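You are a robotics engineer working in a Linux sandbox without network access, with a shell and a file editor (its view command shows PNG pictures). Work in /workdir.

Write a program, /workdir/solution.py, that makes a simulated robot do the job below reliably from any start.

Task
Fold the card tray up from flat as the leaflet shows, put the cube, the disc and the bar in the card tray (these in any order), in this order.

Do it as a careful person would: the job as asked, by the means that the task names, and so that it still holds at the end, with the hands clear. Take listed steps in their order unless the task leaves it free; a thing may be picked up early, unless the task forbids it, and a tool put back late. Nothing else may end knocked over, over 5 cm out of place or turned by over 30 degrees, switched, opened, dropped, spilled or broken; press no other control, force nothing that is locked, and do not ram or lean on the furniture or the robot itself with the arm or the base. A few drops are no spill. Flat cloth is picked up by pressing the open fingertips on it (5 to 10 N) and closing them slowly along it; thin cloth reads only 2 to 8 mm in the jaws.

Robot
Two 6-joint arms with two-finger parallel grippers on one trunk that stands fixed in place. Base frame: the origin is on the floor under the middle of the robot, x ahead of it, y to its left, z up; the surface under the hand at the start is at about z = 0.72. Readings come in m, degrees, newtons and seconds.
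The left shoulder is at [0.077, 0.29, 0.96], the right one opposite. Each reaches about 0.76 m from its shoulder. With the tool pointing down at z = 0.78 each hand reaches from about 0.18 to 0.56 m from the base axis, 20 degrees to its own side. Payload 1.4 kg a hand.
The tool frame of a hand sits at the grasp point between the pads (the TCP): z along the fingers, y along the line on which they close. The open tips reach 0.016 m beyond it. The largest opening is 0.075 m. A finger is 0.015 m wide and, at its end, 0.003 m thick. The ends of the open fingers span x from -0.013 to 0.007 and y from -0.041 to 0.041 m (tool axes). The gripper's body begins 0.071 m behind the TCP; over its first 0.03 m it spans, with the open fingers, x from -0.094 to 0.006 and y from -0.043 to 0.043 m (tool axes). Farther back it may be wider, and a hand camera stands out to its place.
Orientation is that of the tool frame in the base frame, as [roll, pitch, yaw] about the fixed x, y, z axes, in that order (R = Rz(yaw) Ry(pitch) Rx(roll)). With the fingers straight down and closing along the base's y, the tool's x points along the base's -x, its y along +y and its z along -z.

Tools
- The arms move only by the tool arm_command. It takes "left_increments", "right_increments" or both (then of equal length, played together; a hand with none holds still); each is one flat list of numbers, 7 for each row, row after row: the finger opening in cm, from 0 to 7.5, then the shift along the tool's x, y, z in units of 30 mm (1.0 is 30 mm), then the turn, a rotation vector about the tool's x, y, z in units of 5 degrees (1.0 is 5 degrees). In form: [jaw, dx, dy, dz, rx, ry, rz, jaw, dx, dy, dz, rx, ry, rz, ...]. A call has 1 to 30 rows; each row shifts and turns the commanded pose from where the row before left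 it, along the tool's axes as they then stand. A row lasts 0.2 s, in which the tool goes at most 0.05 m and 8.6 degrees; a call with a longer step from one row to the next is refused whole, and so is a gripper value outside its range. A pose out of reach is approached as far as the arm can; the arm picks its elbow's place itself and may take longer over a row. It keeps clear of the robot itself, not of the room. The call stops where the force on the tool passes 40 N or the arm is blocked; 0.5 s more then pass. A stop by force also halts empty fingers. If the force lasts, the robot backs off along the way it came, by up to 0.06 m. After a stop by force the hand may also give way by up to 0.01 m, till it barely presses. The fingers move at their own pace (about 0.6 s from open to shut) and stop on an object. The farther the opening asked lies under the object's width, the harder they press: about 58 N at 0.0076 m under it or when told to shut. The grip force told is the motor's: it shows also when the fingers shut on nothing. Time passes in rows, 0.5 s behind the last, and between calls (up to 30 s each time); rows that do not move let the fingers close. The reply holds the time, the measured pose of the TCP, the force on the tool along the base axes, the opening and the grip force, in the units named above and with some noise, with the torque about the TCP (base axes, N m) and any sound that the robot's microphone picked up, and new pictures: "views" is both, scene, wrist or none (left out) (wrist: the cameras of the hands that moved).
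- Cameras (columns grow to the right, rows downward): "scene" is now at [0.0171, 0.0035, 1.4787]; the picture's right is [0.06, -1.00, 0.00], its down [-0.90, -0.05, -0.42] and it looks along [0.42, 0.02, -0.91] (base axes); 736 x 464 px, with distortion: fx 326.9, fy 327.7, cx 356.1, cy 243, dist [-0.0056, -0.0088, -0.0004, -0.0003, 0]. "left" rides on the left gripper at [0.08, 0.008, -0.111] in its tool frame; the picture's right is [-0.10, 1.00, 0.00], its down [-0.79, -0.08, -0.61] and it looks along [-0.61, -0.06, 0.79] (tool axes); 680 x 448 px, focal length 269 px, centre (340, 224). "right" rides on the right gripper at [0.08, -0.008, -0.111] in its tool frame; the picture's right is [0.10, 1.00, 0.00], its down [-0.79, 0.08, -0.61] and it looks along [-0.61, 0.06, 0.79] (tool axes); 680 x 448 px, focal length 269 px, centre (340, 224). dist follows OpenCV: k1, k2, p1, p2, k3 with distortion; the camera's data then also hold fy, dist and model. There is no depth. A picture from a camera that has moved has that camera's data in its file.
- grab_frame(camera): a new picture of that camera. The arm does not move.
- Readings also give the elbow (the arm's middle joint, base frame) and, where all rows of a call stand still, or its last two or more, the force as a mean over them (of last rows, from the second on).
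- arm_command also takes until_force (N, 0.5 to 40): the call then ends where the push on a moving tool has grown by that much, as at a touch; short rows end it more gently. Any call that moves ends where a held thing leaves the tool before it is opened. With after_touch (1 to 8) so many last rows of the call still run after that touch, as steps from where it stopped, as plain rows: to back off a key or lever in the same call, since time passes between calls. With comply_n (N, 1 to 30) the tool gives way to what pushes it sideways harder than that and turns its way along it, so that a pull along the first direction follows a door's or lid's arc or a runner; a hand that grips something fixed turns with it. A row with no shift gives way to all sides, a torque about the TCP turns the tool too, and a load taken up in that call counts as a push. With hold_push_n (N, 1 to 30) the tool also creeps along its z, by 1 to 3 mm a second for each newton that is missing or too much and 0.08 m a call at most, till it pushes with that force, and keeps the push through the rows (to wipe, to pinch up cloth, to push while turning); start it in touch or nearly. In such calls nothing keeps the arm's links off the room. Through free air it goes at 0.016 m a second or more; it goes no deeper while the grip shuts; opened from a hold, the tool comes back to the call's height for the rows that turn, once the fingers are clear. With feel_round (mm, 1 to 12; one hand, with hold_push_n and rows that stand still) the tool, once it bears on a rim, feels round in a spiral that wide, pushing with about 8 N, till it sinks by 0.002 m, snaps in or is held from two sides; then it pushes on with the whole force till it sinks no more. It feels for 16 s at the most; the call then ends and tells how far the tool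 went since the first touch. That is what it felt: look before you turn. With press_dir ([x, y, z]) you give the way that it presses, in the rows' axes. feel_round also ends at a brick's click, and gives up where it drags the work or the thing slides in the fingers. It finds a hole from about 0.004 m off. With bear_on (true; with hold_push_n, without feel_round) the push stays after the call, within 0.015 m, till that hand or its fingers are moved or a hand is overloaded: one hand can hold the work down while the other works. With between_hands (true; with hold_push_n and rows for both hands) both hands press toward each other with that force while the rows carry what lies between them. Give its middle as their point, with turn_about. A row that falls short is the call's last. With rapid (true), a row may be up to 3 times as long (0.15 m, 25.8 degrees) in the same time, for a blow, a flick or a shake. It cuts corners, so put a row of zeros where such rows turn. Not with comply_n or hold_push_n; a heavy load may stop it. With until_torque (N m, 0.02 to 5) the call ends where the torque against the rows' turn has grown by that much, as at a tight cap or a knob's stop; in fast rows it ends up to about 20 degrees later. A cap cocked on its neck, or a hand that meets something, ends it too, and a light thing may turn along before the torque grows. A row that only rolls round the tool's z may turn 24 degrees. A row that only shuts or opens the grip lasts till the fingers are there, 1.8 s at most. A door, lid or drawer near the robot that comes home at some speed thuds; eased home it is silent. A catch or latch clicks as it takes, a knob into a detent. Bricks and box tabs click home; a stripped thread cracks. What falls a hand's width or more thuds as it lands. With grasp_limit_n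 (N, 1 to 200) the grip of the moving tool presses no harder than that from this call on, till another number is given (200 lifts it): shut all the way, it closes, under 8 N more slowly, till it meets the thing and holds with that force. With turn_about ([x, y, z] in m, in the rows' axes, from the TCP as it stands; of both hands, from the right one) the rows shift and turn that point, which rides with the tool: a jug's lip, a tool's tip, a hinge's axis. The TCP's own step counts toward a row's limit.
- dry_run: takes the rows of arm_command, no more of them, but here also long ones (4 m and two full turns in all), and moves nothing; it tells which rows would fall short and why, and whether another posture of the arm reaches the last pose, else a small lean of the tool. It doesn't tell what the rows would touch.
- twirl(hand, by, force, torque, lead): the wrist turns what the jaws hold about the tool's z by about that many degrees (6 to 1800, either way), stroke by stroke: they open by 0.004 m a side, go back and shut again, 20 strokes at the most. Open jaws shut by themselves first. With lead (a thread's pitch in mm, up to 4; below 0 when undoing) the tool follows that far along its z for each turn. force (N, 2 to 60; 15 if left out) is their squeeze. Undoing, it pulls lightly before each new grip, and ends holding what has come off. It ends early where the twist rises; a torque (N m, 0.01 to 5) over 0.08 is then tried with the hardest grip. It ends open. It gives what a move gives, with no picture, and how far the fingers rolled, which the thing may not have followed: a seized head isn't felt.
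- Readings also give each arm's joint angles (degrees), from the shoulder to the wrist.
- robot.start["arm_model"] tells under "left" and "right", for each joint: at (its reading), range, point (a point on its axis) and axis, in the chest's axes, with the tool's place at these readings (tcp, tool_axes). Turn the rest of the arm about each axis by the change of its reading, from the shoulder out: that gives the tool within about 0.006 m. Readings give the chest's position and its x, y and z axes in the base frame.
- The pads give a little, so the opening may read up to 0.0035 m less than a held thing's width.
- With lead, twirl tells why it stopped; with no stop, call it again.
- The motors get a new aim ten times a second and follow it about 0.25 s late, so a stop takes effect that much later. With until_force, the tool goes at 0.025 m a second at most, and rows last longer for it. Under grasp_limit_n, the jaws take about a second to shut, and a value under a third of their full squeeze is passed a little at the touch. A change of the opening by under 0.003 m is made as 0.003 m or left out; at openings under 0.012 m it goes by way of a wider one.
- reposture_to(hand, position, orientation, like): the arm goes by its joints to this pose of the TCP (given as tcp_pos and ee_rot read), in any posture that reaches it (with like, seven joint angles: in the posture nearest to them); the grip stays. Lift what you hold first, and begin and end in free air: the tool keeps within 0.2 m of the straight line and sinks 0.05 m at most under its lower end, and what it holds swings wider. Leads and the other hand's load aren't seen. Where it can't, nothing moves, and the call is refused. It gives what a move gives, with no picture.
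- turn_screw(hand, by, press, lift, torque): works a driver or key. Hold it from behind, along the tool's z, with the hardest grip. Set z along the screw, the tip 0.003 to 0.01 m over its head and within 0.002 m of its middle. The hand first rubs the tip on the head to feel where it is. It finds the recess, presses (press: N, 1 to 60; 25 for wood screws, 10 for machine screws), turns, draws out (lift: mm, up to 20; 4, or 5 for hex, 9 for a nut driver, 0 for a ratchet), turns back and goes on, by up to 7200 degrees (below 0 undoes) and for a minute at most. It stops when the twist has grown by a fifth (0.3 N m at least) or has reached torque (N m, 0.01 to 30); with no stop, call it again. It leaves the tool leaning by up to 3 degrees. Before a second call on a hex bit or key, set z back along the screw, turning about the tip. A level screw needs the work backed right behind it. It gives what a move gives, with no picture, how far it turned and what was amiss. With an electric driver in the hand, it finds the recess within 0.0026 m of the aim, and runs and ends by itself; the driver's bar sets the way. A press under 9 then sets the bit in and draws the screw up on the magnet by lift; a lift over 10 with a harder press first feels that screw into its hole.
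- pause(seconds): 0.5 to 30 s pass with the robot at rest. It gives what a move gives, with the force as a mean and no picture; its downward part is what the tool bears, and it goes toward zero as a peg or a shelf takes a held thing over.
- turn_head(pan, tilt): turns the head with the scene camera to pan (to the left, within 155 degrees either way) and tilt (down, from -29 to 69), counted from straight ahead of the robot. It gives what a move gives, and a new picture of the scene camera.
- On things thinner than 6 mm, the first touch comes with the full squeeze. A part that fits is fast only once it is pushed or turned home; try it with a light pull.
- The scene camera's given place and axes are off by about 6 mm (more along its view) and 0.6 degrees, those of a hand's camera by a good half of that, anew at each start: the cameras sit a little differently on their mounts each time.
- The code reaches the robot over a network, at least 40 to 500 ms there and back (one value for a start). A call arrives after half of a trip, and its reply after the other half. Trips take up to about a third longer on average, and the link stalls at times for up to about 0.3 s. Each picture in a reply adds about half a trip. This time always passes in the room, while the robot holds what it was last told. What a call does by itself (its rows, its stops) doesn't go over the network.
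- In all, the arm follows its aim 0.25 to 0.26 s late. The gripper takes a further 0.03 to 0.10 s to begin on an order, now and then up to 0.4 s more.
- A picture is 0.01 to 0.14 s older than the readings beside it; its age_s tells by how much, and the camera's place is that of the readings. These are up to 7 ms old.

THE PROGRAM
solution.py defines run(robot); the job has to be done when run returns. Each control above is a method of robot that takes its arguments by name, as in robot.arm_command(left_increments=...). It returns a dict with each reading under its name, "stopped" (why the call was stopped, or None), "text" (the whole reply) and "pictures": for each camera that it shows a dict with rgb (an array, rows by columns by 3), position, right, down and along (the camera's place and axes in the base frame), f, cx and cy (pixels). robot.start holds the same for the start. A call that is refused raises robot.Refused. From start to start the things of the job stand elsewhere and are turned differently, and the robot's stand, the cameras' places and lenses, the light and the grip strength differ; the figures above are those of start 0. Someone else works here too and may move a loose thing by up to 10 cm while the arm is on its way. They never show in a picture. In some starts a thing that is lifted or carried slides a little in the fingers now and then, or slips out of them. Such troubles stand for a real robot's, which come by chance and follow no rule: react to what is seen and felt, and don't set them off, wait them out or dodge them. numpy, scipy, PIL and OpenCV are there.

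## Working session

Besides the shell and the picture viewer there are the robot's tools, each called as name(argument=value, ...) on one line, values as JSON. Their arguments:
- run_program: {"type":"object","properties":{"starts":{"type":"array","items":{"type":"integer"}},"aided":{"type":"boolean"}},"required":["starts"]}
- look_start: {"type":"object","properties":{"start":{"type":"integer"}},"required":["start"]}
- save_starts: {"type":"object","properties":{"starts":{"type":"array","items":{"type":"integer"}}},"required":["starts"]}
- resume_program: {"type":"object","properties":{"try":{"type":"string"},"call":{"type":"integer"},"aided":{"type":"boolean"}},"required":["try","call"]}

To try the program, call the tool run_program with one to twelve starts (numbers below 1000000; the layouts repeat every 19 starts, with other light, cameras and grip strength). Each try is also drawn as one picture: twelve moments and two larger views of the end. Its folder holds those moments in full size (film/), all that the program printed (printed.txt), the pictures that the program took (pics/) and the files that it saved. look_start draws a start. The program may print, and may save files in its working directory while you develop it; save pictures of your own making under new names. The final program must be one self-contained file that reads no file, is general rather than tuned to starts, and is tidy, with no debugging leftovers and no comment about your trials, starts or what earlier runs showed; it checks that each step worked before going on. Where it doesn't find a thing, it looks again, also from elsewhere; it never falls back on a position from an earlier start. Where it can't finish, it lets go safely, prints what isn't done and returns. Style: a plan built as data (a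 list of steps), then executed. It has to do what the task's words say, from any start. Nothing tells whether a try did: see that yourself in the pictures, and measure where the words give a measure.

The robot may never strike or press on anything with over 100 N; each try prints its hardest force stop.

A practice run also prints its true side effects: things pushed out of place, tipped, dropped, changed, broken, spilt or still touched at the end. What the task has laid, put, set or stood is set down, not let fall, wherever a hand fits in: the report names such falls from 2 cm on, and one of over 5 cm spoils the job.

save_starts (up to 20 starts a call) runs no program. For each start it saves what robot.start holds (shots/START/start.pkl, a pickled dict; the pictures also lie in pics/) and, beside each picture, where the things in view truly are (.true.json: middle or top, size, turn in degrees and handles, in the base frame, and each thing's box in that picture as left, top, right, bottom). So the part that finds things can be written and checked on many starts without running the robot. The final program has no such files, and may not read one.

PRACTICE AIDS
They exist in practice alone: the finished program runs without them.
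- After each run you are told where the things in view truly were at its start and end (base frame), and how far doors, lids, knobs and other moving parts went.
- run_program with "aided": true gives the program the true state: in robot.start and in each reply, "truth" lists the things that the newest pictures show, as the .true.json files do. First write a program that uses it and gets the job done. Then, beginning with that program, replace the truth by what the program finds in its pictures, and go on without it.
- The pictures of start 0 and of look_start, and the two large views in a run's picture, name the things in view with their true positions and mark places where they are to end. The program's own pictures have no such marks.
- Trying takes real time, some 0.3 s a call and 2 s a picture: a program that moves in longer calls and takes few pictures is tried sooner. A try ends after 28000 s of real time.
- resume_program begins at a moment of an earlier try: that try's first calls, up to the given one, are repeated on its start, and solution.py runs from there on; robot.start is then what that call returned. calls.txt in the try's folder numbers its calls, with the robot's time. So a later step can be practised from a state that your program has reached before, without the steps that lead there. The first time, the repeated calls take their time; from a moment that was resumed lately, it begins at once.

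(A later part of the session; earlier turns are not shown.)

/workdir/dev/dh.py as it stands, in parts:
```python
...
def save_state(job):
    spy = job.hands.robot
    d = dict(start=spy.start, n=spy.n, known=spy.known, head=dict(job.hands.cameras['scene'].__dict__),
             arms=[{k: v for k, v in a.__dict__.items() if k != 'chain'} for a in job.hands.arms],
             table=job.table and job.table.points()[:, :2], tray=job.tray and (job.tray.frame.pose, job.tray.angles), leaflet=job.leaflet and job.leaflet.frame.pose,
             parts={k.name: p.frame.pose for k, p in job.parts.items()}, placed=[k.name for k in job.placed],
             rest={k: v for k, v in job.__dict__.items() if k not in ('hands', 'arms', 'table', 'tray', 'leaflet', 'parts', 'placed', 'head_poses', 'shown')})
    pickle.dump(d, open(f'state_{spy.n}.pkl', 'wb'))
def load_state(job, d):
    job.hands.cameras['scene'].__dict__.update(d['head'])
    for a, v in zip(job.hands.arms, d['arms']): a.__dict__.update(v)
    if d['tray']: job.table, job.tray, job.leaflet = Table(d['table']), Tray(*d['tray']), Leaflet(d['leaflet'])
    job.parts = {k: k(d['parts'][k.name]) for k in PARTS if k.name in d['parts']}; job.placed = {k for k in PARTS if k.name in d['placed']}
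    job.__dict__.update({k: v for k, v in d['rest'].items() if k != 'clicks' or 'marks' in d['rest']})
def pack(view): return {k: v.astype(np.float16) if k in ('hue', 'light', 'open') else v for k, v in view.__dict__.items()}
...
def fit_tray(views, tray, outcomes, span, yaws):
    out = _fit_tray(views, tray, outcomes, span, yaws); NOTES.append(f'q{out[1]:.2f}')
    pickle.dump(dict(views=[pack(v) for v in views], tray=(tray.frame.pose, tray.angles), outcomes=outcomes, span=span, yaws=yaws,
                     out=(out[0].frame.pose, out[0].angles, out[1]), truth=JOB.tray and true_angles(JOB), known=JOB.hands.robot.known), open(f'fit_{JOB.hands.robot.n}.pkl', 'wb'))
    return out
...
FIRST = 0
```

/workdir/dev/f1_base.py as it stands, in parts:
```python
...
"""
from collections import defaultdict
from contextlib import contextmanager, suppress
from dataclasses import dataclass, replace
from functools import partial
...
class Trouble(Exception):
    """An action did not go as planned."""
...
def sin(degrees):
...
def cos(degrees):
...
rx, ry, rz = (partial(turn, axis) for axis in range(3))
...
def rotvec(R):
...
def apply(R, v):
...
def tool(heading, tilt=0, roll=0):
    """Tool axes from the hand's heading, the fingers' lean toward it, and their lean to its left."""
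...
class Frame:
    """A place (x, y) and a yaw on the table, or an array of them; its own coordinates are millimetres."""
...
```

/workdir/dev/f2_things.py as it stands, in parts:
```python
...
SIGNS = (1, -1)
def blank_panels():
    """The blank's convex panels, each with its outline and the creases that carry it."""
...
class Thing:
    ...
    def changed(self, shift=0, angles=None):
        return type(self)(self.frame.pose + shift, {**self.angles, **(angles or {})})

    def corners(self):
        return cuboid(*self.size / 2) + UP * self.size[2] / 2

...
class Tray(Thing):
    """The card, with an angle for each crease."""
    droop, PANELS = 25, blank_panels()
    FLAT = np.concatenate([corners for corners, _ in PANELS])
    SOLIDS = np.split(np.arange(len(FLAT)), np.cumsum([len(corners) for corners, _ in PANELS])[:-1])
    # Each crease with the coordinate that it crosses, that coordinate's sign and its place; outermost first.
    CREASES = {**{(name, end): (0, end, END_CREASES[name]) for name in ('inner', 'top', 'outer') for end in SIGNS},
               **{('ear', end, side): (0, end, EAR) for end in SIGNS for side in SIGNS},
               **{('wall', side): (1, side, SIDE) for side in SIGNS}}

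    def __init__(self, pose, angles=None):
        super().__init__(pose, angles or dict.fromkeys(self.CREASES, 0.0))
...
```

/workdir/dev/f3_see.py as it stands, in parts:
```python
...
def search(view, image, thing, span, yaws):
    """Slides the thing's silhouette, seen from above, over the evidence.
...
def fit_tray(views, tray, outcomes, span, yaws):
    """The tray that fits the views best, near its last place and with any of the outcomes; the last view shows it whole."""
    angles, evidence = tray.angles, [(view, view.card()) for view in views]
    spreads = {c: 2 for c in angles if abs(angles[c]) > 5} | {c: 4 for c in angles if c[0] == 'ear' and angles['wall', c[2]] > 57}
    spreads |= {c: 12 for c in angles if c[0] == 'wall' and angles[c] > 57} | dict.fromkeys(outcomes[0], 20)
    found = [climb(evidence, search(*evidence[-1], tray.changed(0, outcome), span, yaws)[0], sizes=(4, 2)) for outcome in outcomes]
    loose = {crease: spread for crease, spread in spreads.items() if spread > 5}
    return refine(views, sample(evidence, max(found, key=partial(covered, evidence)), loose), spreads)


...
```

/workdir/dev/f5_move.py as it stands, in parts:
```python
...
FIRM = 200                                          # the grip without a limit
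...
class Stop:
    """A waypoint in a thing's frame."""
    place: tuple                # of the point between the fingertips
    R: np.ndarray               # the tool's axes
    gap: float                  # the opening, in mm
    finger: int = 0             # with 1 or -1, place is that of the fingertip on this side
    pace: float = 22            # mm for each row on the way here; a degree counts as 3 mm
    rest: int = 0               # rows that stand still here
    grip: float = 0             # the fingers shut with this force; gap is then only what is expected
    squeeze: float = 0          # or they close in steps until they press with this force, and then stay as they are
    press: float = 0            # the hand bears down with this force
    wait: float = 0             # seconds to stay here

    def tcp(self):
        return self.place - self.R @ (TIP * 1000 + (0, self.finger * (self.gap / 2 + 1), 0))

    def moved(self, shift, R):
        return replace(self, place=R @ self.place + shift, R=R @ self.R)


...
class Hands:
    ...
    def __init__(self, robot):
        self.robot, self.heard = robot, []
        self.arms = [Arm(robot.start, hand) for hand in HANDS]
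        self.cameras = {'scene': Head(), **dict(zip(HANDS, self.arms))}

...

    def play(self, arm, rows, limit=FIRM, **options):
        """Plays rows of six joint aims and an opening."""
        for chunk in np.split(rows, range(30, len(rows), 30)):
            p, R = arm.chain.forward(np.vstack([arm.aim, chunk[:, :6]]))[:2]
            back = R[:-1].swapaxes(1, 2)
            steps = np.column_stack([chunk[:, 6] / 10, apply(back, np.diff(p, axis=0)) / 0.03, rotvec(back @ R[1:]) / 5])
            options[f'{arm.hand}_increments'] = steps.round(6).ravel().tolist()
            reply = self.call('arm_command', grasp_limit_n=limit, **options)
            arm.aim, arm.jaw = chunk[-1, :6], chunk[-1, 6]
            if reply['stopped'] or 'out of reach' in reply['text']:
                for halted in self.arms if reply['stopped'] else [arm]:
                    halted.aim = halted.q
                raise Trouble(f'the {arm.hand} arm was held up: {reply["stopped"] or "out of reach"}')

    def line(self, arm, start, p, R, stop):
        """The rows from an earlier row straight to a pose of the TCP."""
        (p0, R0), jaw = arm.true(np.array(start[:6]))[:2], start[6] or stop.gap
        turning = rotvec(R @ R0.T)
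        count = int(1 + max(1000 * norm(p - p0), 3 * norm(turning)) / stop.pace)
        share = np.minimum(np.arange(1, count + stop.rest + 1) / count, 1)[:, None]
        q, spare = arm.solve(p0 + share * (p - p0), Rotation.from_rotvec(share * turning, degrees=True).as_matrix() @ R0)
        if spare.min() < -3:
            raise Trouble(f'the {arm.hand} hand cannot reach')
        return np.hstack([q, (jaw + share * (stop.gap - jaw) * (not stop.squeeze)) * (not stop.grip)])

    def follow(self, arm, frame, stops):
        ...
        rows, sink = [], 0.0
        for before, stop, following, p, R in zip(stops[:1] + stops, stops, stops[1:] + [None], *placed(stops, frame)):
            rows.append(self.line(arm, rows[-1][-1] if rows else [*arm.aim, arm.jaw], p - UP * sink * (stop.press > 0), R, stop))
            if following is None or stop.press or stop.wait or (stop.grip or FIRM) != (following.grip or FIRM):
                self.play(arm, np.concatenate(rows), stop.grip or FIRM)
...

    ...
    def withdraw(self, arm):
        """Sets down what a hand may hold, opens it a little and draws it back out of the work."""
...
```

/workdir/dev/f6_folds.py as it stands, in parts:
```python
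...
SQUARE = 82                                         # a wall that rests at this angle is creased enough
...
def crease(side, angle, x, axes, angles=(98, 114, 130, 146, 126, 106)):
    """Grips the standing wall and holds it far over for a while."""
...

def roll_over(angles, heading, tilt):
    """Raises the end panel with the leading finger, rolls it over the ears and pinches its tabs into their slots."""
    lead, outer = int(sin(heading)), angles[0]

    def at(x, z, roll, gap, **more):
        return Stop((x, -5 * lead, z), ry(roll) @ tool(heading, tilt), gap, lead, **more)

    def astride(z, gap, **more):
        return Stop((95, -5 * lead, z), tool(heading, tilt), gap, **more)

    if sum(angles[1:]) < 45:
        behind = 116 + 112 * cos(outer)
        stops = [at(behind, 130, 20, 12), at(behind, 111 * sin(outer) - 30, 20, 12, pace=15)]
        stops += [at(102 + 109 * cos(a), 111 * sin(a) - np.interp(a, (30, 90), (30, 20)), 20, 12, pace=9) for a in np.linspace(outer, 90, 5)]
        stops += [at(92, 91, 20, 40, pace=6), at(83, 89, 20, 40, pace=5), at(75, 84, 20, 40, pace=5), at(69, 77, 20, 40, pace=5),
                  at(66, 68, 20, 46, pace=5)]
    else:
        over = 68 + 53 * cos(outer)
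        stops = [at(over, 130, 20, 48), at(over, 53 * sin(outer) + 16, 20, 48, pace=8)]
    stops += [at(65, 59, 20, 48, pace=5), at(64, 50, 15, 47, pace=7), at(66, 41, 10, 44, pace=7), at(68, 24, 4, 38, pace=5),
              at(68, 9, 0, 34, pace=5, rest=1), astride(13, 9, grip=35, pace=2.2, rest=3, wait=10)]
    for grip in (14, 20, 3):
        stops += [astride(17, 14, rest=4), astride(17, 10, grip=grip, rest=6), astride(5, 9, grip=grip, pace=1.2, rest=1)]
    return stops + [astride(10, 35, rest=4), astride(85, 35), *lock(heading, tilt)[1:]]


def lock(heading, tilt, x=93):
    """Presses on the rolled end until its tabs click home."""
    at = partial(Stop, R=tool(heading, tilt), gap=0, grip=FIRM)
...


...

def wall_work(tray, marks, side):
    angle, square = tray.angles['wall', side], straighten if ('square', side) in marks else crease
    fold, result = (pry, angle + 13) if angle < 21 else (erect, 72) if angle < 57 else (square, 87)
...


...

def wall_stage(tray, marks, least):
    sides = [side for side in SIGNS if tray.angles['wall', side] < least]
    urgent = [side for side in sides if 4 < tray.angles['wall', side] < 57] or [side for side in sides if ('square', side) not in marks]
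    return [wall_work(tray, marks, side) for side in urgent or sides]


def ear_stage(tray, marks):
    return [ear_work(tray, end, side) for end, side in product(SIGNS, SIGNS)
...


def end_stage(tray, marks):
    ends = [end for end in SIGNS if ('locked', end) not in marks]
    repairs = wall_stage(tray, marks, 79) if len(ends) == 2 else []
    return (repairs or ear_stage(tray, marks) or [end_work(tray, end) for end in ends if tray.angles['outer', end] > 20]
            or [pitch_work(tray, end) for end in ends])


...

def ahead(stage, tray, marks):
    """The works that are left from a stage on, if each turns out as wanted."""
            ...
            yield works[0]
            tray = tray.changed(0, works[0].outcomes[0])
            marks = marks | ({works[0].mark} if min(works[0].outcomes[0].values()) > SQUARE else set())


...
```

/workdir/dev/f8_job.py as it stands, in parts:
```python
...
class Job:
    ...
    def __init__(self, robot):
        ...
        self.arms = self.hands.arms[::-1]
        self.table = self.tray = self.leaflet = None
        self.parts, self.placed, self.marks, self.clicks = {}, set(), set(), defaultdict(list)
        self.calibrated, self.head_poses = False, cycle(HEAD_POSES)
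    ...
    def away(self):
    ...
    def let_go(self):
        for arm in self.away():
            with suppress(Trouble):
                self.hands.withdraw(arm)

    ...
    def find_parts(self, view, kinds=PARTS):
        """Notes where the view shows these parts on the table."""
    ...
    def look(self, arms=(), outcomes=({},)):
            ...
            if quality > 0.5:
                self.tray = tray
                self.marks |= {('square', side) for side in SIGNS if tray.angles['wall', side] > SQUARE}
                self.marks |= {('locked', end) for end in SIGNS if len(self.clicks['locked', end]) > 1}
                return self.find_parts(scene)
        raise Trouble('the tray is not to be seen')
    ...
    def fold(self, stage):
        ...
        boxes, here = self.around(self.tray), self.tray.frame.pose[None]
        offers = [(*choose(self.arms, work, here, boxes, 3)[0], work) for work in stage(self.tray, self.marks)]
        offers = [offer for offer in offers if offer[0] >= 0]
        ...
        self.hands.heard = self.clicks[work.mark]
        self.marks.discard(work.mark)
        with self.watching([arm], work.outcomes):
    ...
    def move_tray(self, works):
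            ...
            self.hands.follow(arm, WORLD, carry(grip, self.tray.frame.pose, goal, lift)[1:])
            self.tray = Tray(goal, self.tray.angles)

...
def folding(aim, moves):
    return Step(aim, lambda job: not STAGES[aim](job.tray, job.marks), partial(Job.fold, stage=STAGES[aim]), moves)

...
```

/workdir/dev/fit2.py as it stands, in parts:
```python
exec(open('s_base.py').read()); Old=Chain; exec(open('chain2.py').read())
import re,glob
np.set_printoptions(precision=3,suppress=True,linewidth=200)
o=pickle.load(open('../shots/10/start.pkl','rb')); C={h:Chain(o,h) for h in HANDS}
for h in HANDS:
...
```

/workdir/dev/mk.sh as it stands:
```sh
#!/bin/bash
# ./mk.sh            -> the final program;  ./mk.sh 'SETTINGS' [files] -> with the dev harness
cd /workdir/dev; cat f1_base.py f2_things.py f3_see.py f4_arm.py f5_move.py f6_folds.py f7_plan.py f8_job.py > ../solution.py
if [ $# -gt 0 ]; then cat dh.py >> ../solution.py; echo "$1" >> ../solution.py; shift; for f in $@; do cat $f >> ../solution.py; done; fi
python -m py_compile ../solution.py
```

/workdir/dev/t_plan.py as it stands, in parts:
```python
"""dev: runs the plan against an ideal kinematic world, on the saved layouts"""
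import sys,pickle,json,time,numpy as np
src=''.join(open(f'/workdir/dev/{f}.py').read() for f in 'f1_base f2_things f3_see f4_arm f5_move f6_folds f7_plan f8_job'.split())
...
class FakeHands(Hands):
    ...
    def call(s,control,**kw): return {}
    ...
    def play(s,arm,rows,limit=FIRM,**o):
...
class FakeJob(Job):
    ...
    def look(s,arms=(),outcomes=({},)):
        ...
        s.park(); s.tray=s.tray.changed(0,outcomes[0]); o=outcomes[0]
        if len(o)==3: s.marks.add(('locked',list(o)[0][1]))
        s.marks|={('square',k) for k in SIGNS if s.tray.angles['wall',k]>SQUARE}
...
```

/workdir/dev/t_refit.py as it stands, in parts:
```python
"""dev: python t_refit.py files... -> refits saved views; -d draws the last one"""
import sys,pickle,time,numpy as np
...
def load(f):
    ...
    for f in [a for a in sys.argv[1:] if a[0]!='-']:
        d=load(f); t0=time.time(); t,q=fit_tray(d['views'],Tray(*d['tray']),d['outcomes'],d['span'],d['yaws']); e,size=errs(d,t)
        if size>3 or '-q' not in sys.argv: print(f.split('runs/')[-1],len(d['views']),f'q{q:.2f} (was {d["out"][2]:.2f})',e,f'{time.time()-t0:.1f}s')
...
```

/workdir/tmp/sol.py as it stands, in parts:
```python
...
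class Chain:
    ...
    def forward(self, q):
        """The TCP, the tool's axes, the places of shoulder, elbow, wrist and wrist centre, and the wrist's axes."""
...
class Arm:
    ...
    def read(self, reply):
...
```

```bash
cd /workdir/dev; sed -i 's/T=\(.*\)if abs(t.get(.now.,0))>2)/T=\1if abs(t.get("now",0))>2 and (not os.environ.get("ONLY") or re.search(os.environ["ONLY"],t["name"])))/; s/^import sys,/import os,sys,/' lg.py; ONLY='right.*wall' python lg.py 071 414 425 | cut -c1-160
```

```text
414 l 21 tip [82.7  6.4 10.7] h-90 t12 r-0 F [4.6 2.8 4.9] jaw 34/32.5 g2 riw=51 row=90 rwt=100 
415 l 8 tip [94.   6.3 11.9] h-90 t12 r0 F [-3.6 -3.5  0. ] jaw 0/8.7 g35 riw=109 row=90 rwt=72 
416 l P tip [94.1  6.4 11.9] h-90 t12 r0 F [-1.3 -2.1  0.1] jaw 0/8.7 g36  
417 l 5 tip [94.5  5.7 14.1] h-90 t12 r0 F [ 0.4  0.7 -1.1] jaw 14/13.6 g0 riw=109 row=90 rwt=70 
418 l 18 tip [94.9  7.  10.8] h-90 t12 r1 F [ 1.4  0.7 15.5] jaw 0/9.0 g20 riw=109 row=90 rwt=71 
419 l 5 tip [94.7  6.1 11.6] h-90 t12 r0 F [-0.7 -0.6 -3.6] jaw 14/13.9 g0 row=90 riw=109 rwt=70 
420 l 18 tip [94.7  7.9  9.5] h-90 t12 r1 F [ 6.4  4.2 14.5] jaw 0/9.0 g18 riw=110 row=90 rwt=70 
421 l 5 tip [93.6  6.2 12.7] h-90 t12 r0 F [-3.1 -2.1 -3. ] jaw 14/13.9 g0 riw=109 row=90 rwt=70 
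422 l 18 tip [94.4  7.3  5. ] h-90 t12 r0 F [6.  4.  3.6] jaw 0/8.7 g28 row=90 riw=104 rwt=77 
423 l 26 tip [91.3  4.  94.6] h-90 t12 r0 F [ 0.2 -0.5 -2.5] jaw 0/0.0 g44 rwt=89 riw=90 row=89 
424 r 7 tip [-51.4  -5.6 128.3] h20 t30 r-1 F [-0.8 -0.6 -2.8] jaw 40/40.0 g0 rwt=89 riw=90 row=89 
425 r 21 tip [-256.1  113.7  237.3] h-119 t13 r1 F [-0.1 -2.2  0.6] jaw 75/75.1 g0 rwt=89 riw=90 row=89 
```

```bash
cd /workdir/dev; cat > tab.py <<'E'
"""dev: python tab.py RUN a b -> tab places"""
import sys,pickle,glob,numpy as np
run=glob.glob(f'/workdir/runs/{sys.argv[1]}*')[0]; a,b=int(sys.argv[2]),int(sys.argv[3])
for n,name,kw,o in pickle.load(open(run+'/log.pkl','rb')):
    if not a<=n<=b or not o.get('pictures'): continue
    T={t['name']:t.get('now') for t in o['truth']}; h='left' if 'left_increments' in kw else 'right'
    for e in sys.argv[4:]:
        A=[T.get(f'card tray {e} {k}',np.nan) for k in('outer wall','wall top','inner wall')]; c=np.radians(np.cumsum(A)); L=np.array([53,6.85,54.35])
        print(n,A,f'tab {98.3+L@np.cos(c):.2f} {1.5+L@np.sin(c):.2f}',f"lim {kw.get('grasp_limit_n')} ask {kw.get(h+'_increments',[0]*7)[-7]*10:.1f} w {o[h+'_gripper_width']*1000:.1f} g{o[h+'_grip_force']:.0f} Fz {o[h+'_ft_force'][2]}",[T.get(f'card tray {e} {k} ear') for k in('front','back')],'click'*o['text'].count('click'))
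E
python tab.py 070 386 392 left; python tab.py 070 415 421 right;  python tab.py 071 415 423 right
```

```text
386 [90.3, 69.3, 110.8] tab 91.98 2.54 lim 35 ask 0.0 w 8.7 g36 Fz -2.4 [89.8, 89.8] 
388 [89.4, 70.5, 104.0] tab 86.65 2.81 lim 200 ask 14.0 w 13.9 g1 Fz -5.9 [89.5, 89.5] 
389 [90.4, 79.8, 100.6] tab 91.94 1.32 lim 3 ask 0.0 w 9.3 g21 Fz 24.7 [90.0, 90.0] clickclick
390 [89.6, 79.5, 99.6] tab 90.71 1.46 lim 200 ask 14.0 w 14.2 g0 Fz -3.1 [89.5, 89.5] 
391 [90.4, 80.1, 100.3] tab 91.93 1.28 lim 3 ask 0.0 w 9.3 g6 Fz 9.2 [90.0, 90.0] 
392 [89.5, 92.5, 86.7] tab 90.68 -0.08 lim 200 ask 0.0 w 0.0 g41 Fz -2.5 [89.5, 89.5] 
415 [90.0, 69.1, 110.9] tab 91.90 2.59 lim 35 ask 0.0 w 8.7 g36 Fz -0.2 [89.6, 89.6] 
417 [89.6, 69.8, 106.8] tab 88.66 2.68 lim 200 ask 14.0 w 13.6 g0 Fz -1.1 [89.5, 89.5] 
418 [90.4, 68.6, 110.0] tab 90.59 2.61 lim 3 ask 0.0 w 10.1 g7 Fz 10.1 [90.0, 90.0] 
419 [89.6, 69.8, 105.7] tab 87.62 2.76 lim 200 ask 14.0 w 14.2 g0 Fz -3.8 [89.5, 89.5] 
420 [89.8, 69.6, 108.6] tab 90.18 2.59 lim 3 ask 0.0 w 10.7 g4 Fz 6.2 [89.6, 89.6] 
421 [89.8, 69.6, 108.5] tab 90.08 2.60 lim 200 ask 0.0 w 0.0 g44 Fz -3.1 [89.6, 89.6] 
415 [90.0, 71.5, 108.7] tab 91.99 2.32 lim 35 ask 0.0 w 8.7 g35 Fz 0.0 [89.6, 89.6] 
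417 [89.8, 69.5, 109.0] tab 90.46 2.59 lim 200 ask 14.0 w 13.6 g0 Fz -1.1 [89.6, 89.6] 
418 [90.3, 71.2, 109.0] tab 92.00 2.32 lim 14 ask 0.0 w 9.0 g20 Fz 15.5 [89.8, 89.8] 
419 [89.8, 69.6, 108.8] tab 90.37 2.59 lim 200 ask 14.0 w 13.9 g0 Fz -3.6 [89.6, 89.6] 
420 [90.4, 69.7, 110.4] tab 91.96 2.48 lim 20 ask 0.0 w 9.0 g18 Fz 14.5 [89.8, 89.8] 
421 [89.8, 69.5, 108.9] tab 90.37 2.60 lim 200 ask 14.0 w 13.9 g0 Fz -3.0 [89.6, 89.6] 
422 [90.3, 76.6, 103.7] tab 91.92 1.70 lim 3 ask 0.0 w 8.7 g28 Fz 3.6 [89.8, 89.8] 
423 [89.4, 89.3, 89.9] tab 90.68 0.32 lim 200 ask 0.0 w 0.0 g44 Fz -2.5 [89.5, 89.5] clickclick
```

```bash
cd /workdir/dev; python - <<'E'
s=open('f6_folds.py').read()
old=s[s.index("    for grip in (14, 20, 3):"):s.index("    return stops + [astride(10, 35")]
new='''    for gap in (7.8, 7, 8.4):
        stops += [astride(18, 14, rest=4), astride(18, gap, rest=4), astride(5, gap, pace=1.3, rest=1, wait=1)]
'''
open('f6_folds.py','w').write(s.replace(old,new))
E
./mk.sh 'RESUME="070_start0/state_407.pkl"; FIRST=5; UNTIL=99; ACTS=1; VERBOSE="wrist"'
```

```text
(no output)
```

resume_program(try="070_start0", call=407, aided=true)

```text
start 0: the program ran to its end; ended at 1363 s after 22 calls; force stops 0; side effects: none; picture: runs/072_start0/film.png
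truly, at the start (base frame, m): card tray middle [0.326, -0.109, 0.721], turned -165.0 degrees; cube middle [0.438, 0.164, 0.736], turned 66.0 degrees; card tray inside top [0.327, -0.113, 0.723], turned -165.0 degrees; disc middle [0.531, 0.146, 0.73], turned 163.0 degrees; bar middle [0.557, 0.08, 0.729], turned 144.0 degrees; card tray front wall middle [0.303, -0.024, 0.721], turned to 0.0 degrees (shut 90.0, open 0.0); card tray back wall middle [0.348, -0.195, 0.721], turned to 0.0 degrees (shut 90.0, open 0.0); card tray right outer wall middle [0.205, -0.141, 0.721], turned to 0.0 degrees (shut 90.0, open 0.0); card tray left outer wall middle [0.446, -0.077, 0.721], turned to 0.0 degrees (shut 90.0, open 0.0); card tray right front ear middle [0.185, -0.057, 0.721], turned to 0.0 degrees (shut 90.0, open 0.0); card tray left front ear middle [0.421, 0.006, 0.721], turned to 0.0 degrees (shut 90.0, open 0.0); card tray right wall top middle [0.176, -0.149, 0.721], turned to 0.0 degrees (shut 90.0, open 0.0); card tray left wall top middle [0.475, -0.07, 0.721], turned to 0.0 degrees (shut 90.0, open 0.0); card tray right back ear middle [0.23, -0.225, 0.721], turned to 0.0 degrees (shut 90.0, open 0.0); card tray left back ear middle [0.466, -0.162, 0.721], turned to 0.0 degrees (shut 90.0, open 0.0); card tray right inner wall middle [0.147, -0.157, 0.721], turned to 0.0 degrees (shut 90.0, open 0.0)
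truly, at the end (base frame, m): card tray middle [0.335, -0.119, 0.721], turned 92.0 degrees; cube middle [0.438, 0.164, 0.736], turned 66.0 degrees; card tray inside top [0.331, -0.119, 0.723], turned 92.0 degrees; disc middle [0.531, 0.146, 0.73], turned 163.0 degrees; bar middle [0.557, 0.08, 0.729], turned 144.0 degrees; card tray left wall top middle [0.338, -0.214, 0.774], turned to 92.5 degrees (shut 90.0, open 0.0); black hose plug middle [0.174, -0.518, 0.727], turned 45.0 degrees; black air hose middle [0.076, -0.421, 0.724]; card tray left outer wall middle [0.338, -0.217, 0.748], turned to 89.5 degrees (shut 90.0, open 0.0); card tray left inner wall middle [0.338, -0.21, 0.748], turned to 86.8 degrees (shut 90.0, open 0.0); red hose plug middle [0.148, -0.558, 0.727], turned 45.0 degrees; red air hose middle [0.043, -0.453, 0.724]; card tray back wall middle [0.274, -0.12, 0.748], turned to 89.4 degrees (shut 90.0, open 0.0); yellow hose plug middle [0.115, -0.592, 0.727], turned 45.0 degrees; yellow air hose middle [0.01, -0.486, 0.724]; card tray right wall top middle [0.333, -0.023, 0.775], turned to 89.3 degrees (shut 90.0, open 0.0)
truly, parts that move: card tray front wall turns from 90 (shut) to 0 (open) degrees: 0 at the start, 0 to 89.4 on the way, 89.4 at the end; card tray back wall turns from 90 (shut) to 0 (open) degrees: 0 at the start, 0 to 89.4 on the way, 89.4 at the end; card tray right outer wall turns from 90 (shut) to 0 (open) degrees: 0 at the start, 0 to 90.5 on the way, 89.5 at the end; card tray left outer wall turns from 90 (shut) to 0 (open) degrees: 0 at the start, 0 to 89.5 on the way, 89.5 at the end; card tray right front ear turns from 90 (shut) to 0 (open) degrees: 0 at the start, 0 to 90.1 on the way, 89.5 at the end;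 card tray left front ear turns from 90 (shut) to 0 (open) degrees: 0 at the start, 0 to 89.5 on the way, 89.5 at the end; card tray right wall top turns from 90 (shut) to 0 (open) degrees: 0 at the start, 0 to 99.6 on the way, 89.3 at the end; card tray left wall top turns from 90 (shut) to 0 (open) degrees: 0 at the start, 0 to 92.5 on the way, 92.5 at the end
   [417] heard: click, click
429 t1362 roll r2@409 l31@412 q0.99 (0.336,-0.117,91) err [0.8 2. ] -1 o+ 94/90 t+ 86/89 i+ 89/90 
halt
```

```bash
cd /workdir/dev; python tab.py 072 415 424 right
```

```text
415 [90.0, 71.4, 108.8] tab 92.00 2.34 lim 35 ask 0.0 w 8.7 g37 Fz -0.7 [89.6, 89.6] 
417 [90.3, 79.6, 100.8] tab 91.94 1.35 lim 200 ask 7.8 w 9.3 g11 Fz 14.3 [89.8, 89.8] clickclick
419 [90.3, 80.0, 100.4] tab 91.93 1.31 lim 200 ask 7.0 w 9.0 g15 Fz 13.7 [89.8, 89.8] 
421 [90.4, 80.3, 100.0] tab 91.83 1.26 lim 200 ask 8.4 w 9.3 g8 Fz 11.2 [89.9, 89.9] 
423 [89.5, 89.3, 90.0] tab 90.78 0.30 lim 200 ask 0.0 w 0.0 g41 Fz -2.9 [89.5, 89.5] 
424 [89.5, 89.3, 90.0] tab 90.78 0.30 lim 200 ask 40.0 w 40.0 g0 Fz -2.0 [89.5, 89.5] 
```

```bash
cd /workdir/dev; ./mk.sh 'RESUME="070_start0/state_427.pkl"; FIRST=5; UNTIL=99; ACTS=8; VERBOSE="wrist"'
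```

```text
(no output)
```

resume_program(try="070_start0", call=427, aided=true)

```text
start 0: the program ran to its end; ended at 1844 s after 144 calls; force stops 1, the hardest at 44 N; side effects: none; picture: runs/073_start0/film.png
truly, at the start (base frame, m): card tray middle [0.326, -0.109, 0.721], turned -165.0 degrees; cube middle [0.438, 0.164, 0.736], turned 66.0 degrees; card tray inside top [0.327, -0.113, 0.723], turned -165.0 degrees; disc middle [0.531, 0.146, 0.73], turned 163.0 degrees; bar middle [0.557, 0.08, 0.729], turned 144.0 degrees; card tray front wall middle [0.303, -0.024, 0.721], turned to 0.0 degrees (shut 90.0, open 0.0); card tray back wall middle [0.348, -0.195, 0.721], turned to 0.0 degrees (shut 90.0, open 0.0); card tray right outer wall middle [0.205, -0.141, 0.721], turned to 0.0 degrees (shut 90.0, open 0.0); card tray left outer wall middle [0.446, -0.077, 0.721], turned to 0.0 degrees (shut 90.0, open 0.0); card tray right front ear middle [0.185, -0.057, 0.721], turned to 0.0 degrees (shut 90.0, open 0.0); card tray left front ear middle [0.421, 0.006, 0.721], turned to 0.0 degrees (shut 90.0, open 0.0); card tray right wall top middle [0.176, -0.149, 0.721], turned to 0.0 degrees (shut 90.0, open 0.0); card tray left wall top middle [0.475, -0.07, 0.721], turned to 0.0 degrees (shut 90.0, open 0.0); card tray right back ear middle [0.23, -0.225, 0.721], turned to 0.0 degrees (shut 90.0, open 0.0); card tray left back ear middle [0.466, -0.162, 0.721], turned to 0.0 degrees (shut 90.0, open 0.0); card tray right inner wall middle [0.147, -0.157, 0.721], turned to 0.0 degrees (shut 90.0, open 0.0)
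truly, at the end (base frame, m): card tray middle [0.339, -0.075, 0.721], turned 103.0 degrees; cube middle [0.438, 0.164, 0.736], turned 66.0 degrees; card tray inside top [0.335, -0.076, 0.723], turned 103.0 degrees; disc middle [0.531, 0.146, 0.73], turned 163.0 degrees; bar middle [0.557, 0.08, 0.729], turned 144.0 degrees; black hose plug middle [0.174, -0.518, 0.727], turned 45.0 degrees; black air hose middle [0.076, -0.421, 0.724]; card tray right wall top middle [0.309, 0.053, 0.766], turned to 34.5 degrees (shut 90.0, open 0.0); card tray right inner wall middle [0.314, 0.03, 0.782], turned to 66.9 degrees (shut 90.0, open 0.0); red hose plug middle [0.148, -0.558, 0.727], turned 45.0 degrees; red air hose middle [0.043, -0.453, 0.724]; card tray left wall top middle [0.361, -0.168, 0.774], turned to 92.3 degrees (shut 90.0, open 0.0); card tray right outer wall middle [0.313, 0.037, 0.742], turned to 51.4 degrees (shut 90.0, open 0.0); card tray left outer wall middle [0.362, -0.171, 0.748], turned to 89.5 degrees (shut 90.0, open 0.0); card tray left inner wall middle [0.36, -0.164, 0.748], turned to 86.9 degrees (shut 90.0, open 0.0); card tray right back ear middle [0.284, 0.01, 0.746], turned to 88.4 degrees (shut 90.0, open 0.0)
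truly, parts that move: card tray front wall turns from 90 (shut) to 0 (open) degrees: 0 at the start, 0 to 91.5 on the way, 91.3 at the end; card tray back wall turns from 90 (shut) to 0 (open) degrees: 0 at the start, 0 to 91.4 on the way, 90.8 at the end; card tray right outer wall turns from 90 (shut) to 0 (open) degrees: 0 at the start, 0 to 90.5 on the way, 51.4 at the end; card tray left outer wall turns from 90 (shut) to 0 (open) degrees: 0 at the start, 0 to 89.5 on the way, 89.5 at the end; card tray right front ear turns from 90 (shut) to 0 (open) degrees: 0 at the start, 0 to 139 on the way, 88.7 at the end; card tray left front ear turns from 90 (shut) to 0 (open) degrees: 0 at the start, 0 to 89.5 on the way, 89.5 at the end; card tray right wall top turns from 90 (shut) to 0 (open) degrees: 0 at the start, 0 to 99.6 on the way, 34.5 at the end; card tray left wall top turns from 90 (shut) to 0 (open) degrees: 0 at the start, 0 to 92.5 on the way, 92.3 at the end
   [433] stopped in row 29 (left hand): the force on the tool passed its limit at 44 N (the readings are from after the stop); the commanded pose is now the me
443 t1401 roll r2@429 l21@432 q0.98 (0.333,-0.117,91) err [-0.7  4.4] 0 w- 93/91 o- 85/90 o+ 56/52 t+ 69/46 
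roll the ends over and lock their tabs: the left arm was held up: stopped in row 29 (left hand): the force on the tool passed its limit at 44 N (the readings are from after the stop); the commanded pose is now the measured one
   [449] stopped in row 29 (left hand): the held thing left the tool; the commanded pose is now the measured one
459 t1449 roll r2@445 l21@448 q0.98 (0.307,-0.103,95) err [-1.1  1.3] -0 o- 89/90 o+ 48/50 t+ 47/35 i+ 56/67 
roll the ends over and lock their tabs: the left arm was held up: stopped in row 29 (left hand): the held thing left the tool; the commanded pose is now the measured one
467 t1476 roll l8@461 q1.00 (0.329,-0.103,109) err [-0.1 -0.5] 0 
488 t1552 roll r2@469 l21@471 q1.00 (0.332,-0.101,108) err [-0.6  2.6] -0 w- 90/91 t+ 35/36 i+ 70/67 
510 t1632 roll r2@490 l21@493 q0.99 (0.331,-0.099,108) err [-0.7  3.7] -1 o- 85/90 o+ 50/48 t+ 63/36 i+ 43/67 
532 t1712 roll r2@512 l21@515 q1.00 (0.330,-0.098,109) err [-1.   4.4] -0 t+ 60/36 i+ 46/67 
554 t1793 roll r2@534 l21@537 q0.98 (0.329,-0.096,109) err [-0.9  4.3] -0 t+ 63/36 
   [560] stopped in row 30 (left hand): the held thing left the tool; the commanded pose is now the measured one
   [562] right hand out of reach, approached as far as the arm can: row 5 (row 5: the arm would meet the other arm; short by 0.004 m and 0.0 degrees)
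   [563] right hand out of reach, approached as far as the arm can: row 1 (row 1: the arm would meet the other arm; short by 0.012 m and 0.0 degrees)
571 t1844 roll r2@556 l21@559 q1.00 (0.338,-0.070,103) err [-0.9  4.5] 0 o+ 56/51 t+ 61/34 i+ 39/67 
roll the ends over and lock their tabs: the left arm was held up: stopped in row 30 (left hand): the held thing left the tool; the commanded pose is now the measured one
halt
```

```bash
cd /workdir/dev; ONLY='right' python lg.py 073 431 436 | cut -c1-190; ONLY='right' python lg.py 073 448 451 | cut -c1-190; ONLY='right' python lg.py 073 471 483 | cut -c1-190; grep -n "grab_frame" ../runs/073_start0/calls.txt | head -3; ls ../runs/073_start0/pics/*left.png | head -12
```

```text
431 r 2 tip [-49.9  -2.5   0.7] h19 t30 r0 F [-1.2  0.6 23.4] jaw 40/39.7 g0 rfe=88 rbe=89 riw=65 row=51 rwt=52 
432 l 11 tip [125.8   8.6 117.9] h-86 t11 r-20 F [3.7 3.3 0.8] jaw 48/48.1 g0 riw=65 rwt=52 row=51 rbe=89 rfe=88 
433 l 30 tip [94.4  5.6 47.3] h-90 t11 r-4 F [ 0.5 -2.  14.9] jaw 35/45.8 g10 riw=82 rwt=37 row=70 rbe=92 rfe=138 stopped in row 29 (left hand): the force on the tool passed its limit at 44 
434 r 5 tip [-47.8  -2.9   2.6] h19 t31 r0 F [0.  0.4 3. ] jaw 54/53.6 g0 riw=85 rwt=33 row=70 rbe=90 rfe=138 
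435 r 11 tip [-109.   -25.4  110.1] h19 t31 r-0 F [ 0.2 -0.8 -2.6] jaw 54/53.6 g0 riw=85 rwt=33 row=71 rbe=90 rfe=138 
436 l 5 tip [95.5  6.  46.5] h-90 t11 r-4 F [ 6.5  2.6 12.3] jaw 59/58.6 g0 riw=73 rwt=45 row=72 rbe=90 rfe=139 
448 l 11 tip [127.1   8.8 114.1] h-86 t11 r-19 F [3.8 4.  1.2] jaw 48/47.8 g0 riw=65 rwt=46 row=51 rbe=90 rfe=91 
449 l 30 tip [83.2  7.   6.8] h-90 t12 r-2 F [0.3 1.1 0.6] jaw 34/34.2 g1 riw=102 row=88 rbe=90 rwt=53 rfe=90 stopped in row 29 (left hand): the held thing left the tool; the commanded pose 
450 r 5 tip [-52.1   4.4   3. ] h18 t30 r1 F [-0.4  0.3  4.9] jaw 53/53.4 g0 riw=100 row=88 rbe=90 rwt=54 rfe=90 
451 r 11 tip [-111.4  -20.4  109.9] h18 t30 r1 F [ 1.1 -0.7 -2.4] jaw 53/53.6 g0 riw=97 row=87 rbe=89 rwt=53 
471 l 22 tip [130.7  -8.2 122. ] h87 t11 r20 F [ 2.7  0.4 -0.1] jaw 48/48.1 g0 riw=66 rwt=35 row=50 rfe=89 
472 l 30 tip [80.8 -5.5 15.8] h89 t12 r3 F [4.1 0.8 3. ] jaw 35/34.5 g0 riw=96 row=87 rwt=53 rfe=89 
473 l 2 tip [81.2 -5.4 10.2] h89 t12 r2 F [4.1 0.3 1.9] jaw 34/34.5 g0 riw=96 row=87 rwt=54 rfe=89 
474 l 8 tip [92.3 -6.6 10.3] h90 t12 r0 F [-6.3 -1.4  0.6] jaw 0/8.4 g37 row=90 riw=114 rwt=66 rfe=90 
475 l P tip [92.5 -6.6 10.6] h90 t12 r0 F [-3.7 -1.7 -0.9] jaw 0/8.4 g38  
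476 l 21 tip [92.5 -7.8 11.1] h89 t12 r1 F [ 0.3  0.8 12. ] jaw 8/9.3 g9 riw=113 row=90 rwt=67 rfe=90 
477 l P tip [92.5 -7.8 10.7] h89 t12 r1 F [-0.2 -0.6 11.7] jaw 0/9.0 g8  
478 l 21 tip [92.8 -7.1 13.5] h90 t11 r1 F [ 0.1 -0.3 20.1] jaw 7/8.7 g25 riw=112 row=90 rwt=68 rfe=90 
479 l P tip [92.8 -7.1 13.4] h90 t11 r1 F [ 1.  -0.9 20.6] jaw 0/8.7 g25  
480 l 21 tip [92.9 -8.2 10.4] h90 t11 r1 F [ 0.1 -0.4 12.3] jaw 8/9.3 g9 riw=111 row=90 rwt=69 rfe=90 
481 l P tip [92.9 -8.2 10. ] h90 t11 r1 F [ 0.3 -1.  11.7] jaw 0/9.0 g9  
482 l 26 tip [92.8 -4.7 96. ] h90 t12 r0 F [-0.3  0.  -2.7] jaw 0/0.0 g43 riw=67 rwt=36 rfe=89 row=48 
483 r 7 tip [-53.8  -4.7 128.5] h-19 t30 r-1 F [-0.5  0.1 -2.6] jaw 40/39.7 g0 riw=67 rwt=36 rbe=89 rfe=89 row=48 
6:6 10.2 s grab_frame
7:7 10.9 s grab_frame
9:9 16.3 s grab_frame
../runs/073_start0/pics/491_left.png
../runs/073_start0/pics/492_left.png
../runs/073_start0/pics/495_left.png
../runs/073_start0/pics/496_left.png
../runs/073_start0/pics/497_left.png
../runs/073_start0/pics/499_left.png
../runs/073_start0/pics/500_left.png
../runs/073_start0/pics/501_left.png
../runs/073_start0/pics/507_left.png
../runs/073_start0/pics/508_left.png
../runs/073_start0/pics/511_left.png
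../runs/073_start0/pics/512_left.png
```

```bash
cd /workdir/dev
python - <<'E'
def sub(f,*pairs):
    s=open(f).read()
    for a,b in zip(pairs[::2],pairs[1::2]):
        assert a in s,(f,a); s=s.replace(a,b)
    open(f,'w').write(s)
open('ed.py','w').write('''def sub(f,*pairs):
    s=open('/workdir/dev/'+f).read()
    for a,b in zip(pairs[::2],pairs[1::2]):
        if isinstance(a,tuple): i=s.index(a[0]); a=s[i:s.index(a[1],i)]
        assert a in s,(f,a); s=s.replace(a,b)
    open('/workdir/dev/'+f,'w').write(s)
''')
from ed import sub
sub('f1_base.py','from dataclasses','from copy import copy\nfrom dataclasses','from collections import defaultdict\n','import re\nfrom collections import defaultdict\n')
sub('f2_things.py',"        return type(self)(self.frame.pose + shift, {**self.angles, **(angles or {})})\n",
"""        thing = copy(self)
        thing.frame, thing.angles = Frame(self.frame.pose + shift), {**self.angles, **(angles or {})}
        return thing
""",
'''    """The card, with an angle for each crease."""
    droop, PANELS = 25, blank_panels()
''','''    """The card, with an angle for each crease, and marks for the walls that were seen square and the ends that are locked."""
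    droop, marks, PANELS = 25, frozenset(), blank_panels()
''',
'''    def corners(self):
        corners = self.FLAT.copy()''','''    def marked(self, *marks):
        tray = self.changed()
        tray.marks = self.marks | set(marks)
        tray.angles.update(dict.fromkeys(tray.fixed(), 89.5))
        return tray

    def fixed(self):
        """The creases that the locked ends hold square."""
        ends = [end for end in SIGNS if ('locked', end) in self.marks]
        return [c for c in self.CREASES if ends and (c[0] == 'wall' or c[1] in ends)]

    def corners(self):
        corners = self.FLAT.copy()''')
sub('f3_see.py',"dict.fromkeys(outcomes[0], 20)\n","dict.fromkeys(outcomes[0], 20)\n    spreads = {c: spread for c, spread in spreads.items() if c not in tray.fixed()}\n")
sub('f6_folds.py','def wall_work(tray, marks, side)','def wall_work(tray, side)',"in marks else crease","in tray.marks else crease",
'(tray, marks, least)','(tray, least)','not in marks','not in tray.marks','wall_work(tray, marks, side)','wall_work(tray, side)','_stage(tray, marks)','_stage(tray)',
"    repairs = wall_stage(tray, marks, 79) if len(ends) == 2 else []\n    return (repairs or","    return (wall_stage(tray, 79) or",
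'ahead(stage, tray, marks)','ahead(stage, tray)','stage(tray, marks)','stage(tray)',
("            tray = tray.changed(0, works[0].outcomes[0])","\n\n# -----"),"""            tray = tray.changed(0, works[0].outcomes[0])
            tray = tray.marked(works[0].mark) if min(works[0].outcomes[0].values()) > SQUARE else tray
""",
("def roll_over(","def lock("),'''def roll_over(angles, heading, tilt):
    """Raises the end panel, rolls it over the ears with the leading finger and pinches its tabs into their slots."""
    lead, outer = int(sin(heading)), angles[0]

    def at(x, z, roll, gap, finger=lead, **more):
        return Stop((x, -5 * lead, z), ry(roll) @ tool(heading, tilt), gap, finger, **more)

    if sum(angles[1:]) < 45:
        behind = 116 + 112 * cos(outer)
        stops = [at(behind, 130, 20, 12), at(behind, 111 * sin(outer) - 30, 20, 12, pace=15)]
        stops += [at(102 + 109 * cos(a), 111 * sin(a) - np.interp(a, (30, 90), (30, 20)), 20, 12, pace=9) for a in np.linspace(outer, 90, 5)]
        stops += [at(92, 91, 20, 40, pace=6), at(83, 89, 20, 40, pace=5), at(75, 84, 20, 40, pace=5), at(69, 77, 20, 40, pace=5),
                  at(66, 68, 20, 46, pace=5), at(65, 59, 20, 48, pace=5)]
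    else:                                           # it has sprung back: the other finger raises it, and the top is creased anew
        behind = 112 + 53 * cos(outer)
        stops = [at(behind, 110, 34, 60, -lead), at(behind, 42 * sin(outer), 34, 60, -lead, pace=12)]
        stops += [at(97 + 48 * cos(a), 3 + 44 * sin(a), 34, 60, -lead, pace=7) for a in np.linspace(outer, 90, 4)]
        stops += [at(97, 54, 34, 15, -lead, pace=4, rest=2), at(97, 36, 34, 15, -lead, pace=3, rest=2, wait=5),
                  at(97, 46, 34, 15, -lead, pace=4), at(97, 40, 25, 44, -lead, pace=4)]
    stops += [at(64, 50, 15, 47, pace=7), at(66, 41, 10, 44, pace=7), at(68, 24, 4, 38, pace=5), at(68, 9, 0, 34, pace=5, rest=1),
              at(95, 13, 0, 9, 0, grip=35, pace=2.2, rest=3, wait=10)]
    for gap in (7.8, 7, 8.4, 6, 7.5):               # a light pinch holds the tabs over their slots and draws them down
        stops += [at(95, 18, 0, 14, 0, rest=4, until_click=True), at(95, 18, 0, gap, 0, rest=4, until_click=True),
                  at(95, 5, 0, gap, 0, pace=1.3, rest=1, wait=1, until_click=True)]
    return stops + [at(95, 10, 0, 35, 0, rest=4), at(95, 85, 0, 35, 0), *lock(heading, tilt)[1:]]


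''')
sub('f5_move.py',"    wait: float = 0             # seconds to stay here\n","    wait: float = 0             # seconds to stay here\n    until_click: bool = False   # left out once the tabs have clicked\n",
"self.robot, self.heard = robot, []\n","self.robot, self.heard, self.mover = robot, [], None\n",
("    def play(self","    def line("),'''    def play(self, arm, rows, limit=FIRM, **options):
        """Plays rows of six joint aims and an opening. Fingers that are not told to grip may lose touch on the way."""
        self.mover = arm
        while len(rows):
            chunk, rows = rows[:30], rows[30:]
            p, R = arm.chain.forward(np.vstack([arm.aim, chunk[:, :6]]))[:2]
            back = R[:-1].swapaxes(1, 2)
            steps = np.column_stack([chunk[:, 6] / 10, apply(back, np.diff(p, axis=0)) / 0.03, rotvec(back @ R[1:]) / 5])
            options[f'{arm.hand}_increments'] = steps.round(6).ravel().tolist()
            reply, other = self.call('arm_command', grasp_limit_n=limit, **options), self.other(arm)
            arm.aim, arm.jaw, bearing = chunk[-1, :6], chunk[-1, 6], other.aim
            for halted in self.arms if reply['stopped'] else [arm] if 'out of reach' in reply['text'] else []:
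                halted.aim = halted.q
            slipped = re.search(r'row (\\d+).*left the tool', reply['stopped'] or '')
            if slipped and arm.jaw:
                self.play(other, np.array([[*bearing, other.jaw]]))
                self.mover, rows = arm, np.vstack([chunk[int(slipped[1]) - 1:], rows])
            elif arm.aim is arm.q:
                raise Trouble(f'the {arm.hand} arm was held up: {reply["stopped"] or "out of reach"}')

''',
"            rows.append(self.line(arm, rows[-1][-1]","            if stop.until_click and len(self.heard) > 1:\n                continue\n            rows.append(self.line(arm, rows[-1][-1]")
sub('f8_job.py',"self.parts, self.placed, self.marks, self.clicks = {}, set(), set(),","self.parts, self.placed, self.clicks = {}, set(),",
"        for arm in self.away():\n            with suppress(Trouble):\n                self.hands.withdraw(arm)","        for arm in sorted(self.away(), key=lambda arm: arm is not self.hands.mover):\n            with suppress(Trouble):\n                self.hands.withdraw(arm)",
("                self.tray = tray\n                self.marks |=","                return self.find_parts(scene)"),
"""                self.tray = tray.marked(*[('square', side) for side in SIGNS if tray.angles['wall', side] > SQUARE],
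                                        *[('locked', end) for end in SIGNS
                                          if tray.angles['outer', end] > 75 and len(self.clicks['locked', end]) > 1])
""","self.tray, self.marks","self.tray","job.tray, job.marks","job.tray","self.marks.discard(work.mark)","self.tray.marks -= {work.mark}",
"self.tray = Tray(goal, self.tray.angles)","self.tray = self.tray.changed(goal - self.tray.frame.pose)")
sub('dh.py',"(job.tray.frame.pose, job.tray.angles), leaflet","(job.tray.frame.pose, job.tray.angles), marks=job.tray and job.tray.marks, leaflet",
"    job.parts = {k: k(d","    if d['tray']: job.tray = job.tray.marked(*d.get('marks', d['rest'].get('marks', ())))\n    job.parts = {k: k(d",
"if k != 'clicks' or 'marks' in d['rest']}","if k != 'clicks' or 'marks' in d['rest'] or 'marks' in d}",
"tray=(tray.frame.pose, tray.angles), outcomes","tray=(tray.frame.pose, tray.angles), marks=tray.marks, outcomes")
sub('t_refit.py',"fit_tray(d['views'],Tray(*d['tray']),","fit_tray(d['views'],Tray(*d['tray']).marked(*d.get('marks',())),")
sub('t_plan.py',("        if len(o)==3: s.marks","        hand="),"""        if len(o)==3: s.tray=s.tray.marked(('locked',list(o)[0][1]))
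        s.tray=s.tray.marked(*[('square',k) for k in SIGNS if s.tray.angles['wall',k]>SQUARE])
""")
E
python - <<'E'
import pickle
for n,name,kw,o in pickle.load(open('/workdir/runs/073_start0/log.pkl','rb')):
    if o.get('stopped'): print(repr(o['stopped']))
E
python t_plan.py 0 | cut -c1-300; ./mk.sh 'RESUME="070_start0/state_427.pkl"; FIRST=5; UNTIL=99; ACTS=1; VERBOSE="wrist"'
```

```text
'stopped in row 29 (left hand): the force on the tool passed its limit at 44 N (the readings are from after the stop); the commanded pose is now the measured one'
'stopped in row 29 (left hand): the held thing left the tool; the commanded pose is now the measured one'
'stopped in row 30 (left hand): the held thing left the tool; the commanded pose is now the measured one'
0 [   0.326   -0.109 -165.   ] r:w+13 r:w+26 r:w+72 r:w-13 r:w-26 r:w-72 r:w+87 r:w-87 [r 0.35,-0.12,-100] r:e++90 l:e-+90 r:e+-90 [r 0.33,-0.12,90] r:e--90 r:o-31 r:o-90 r:o+31 l:o+90 l:part1 l:part2 l:part3 | ok 7s rows 2611
```

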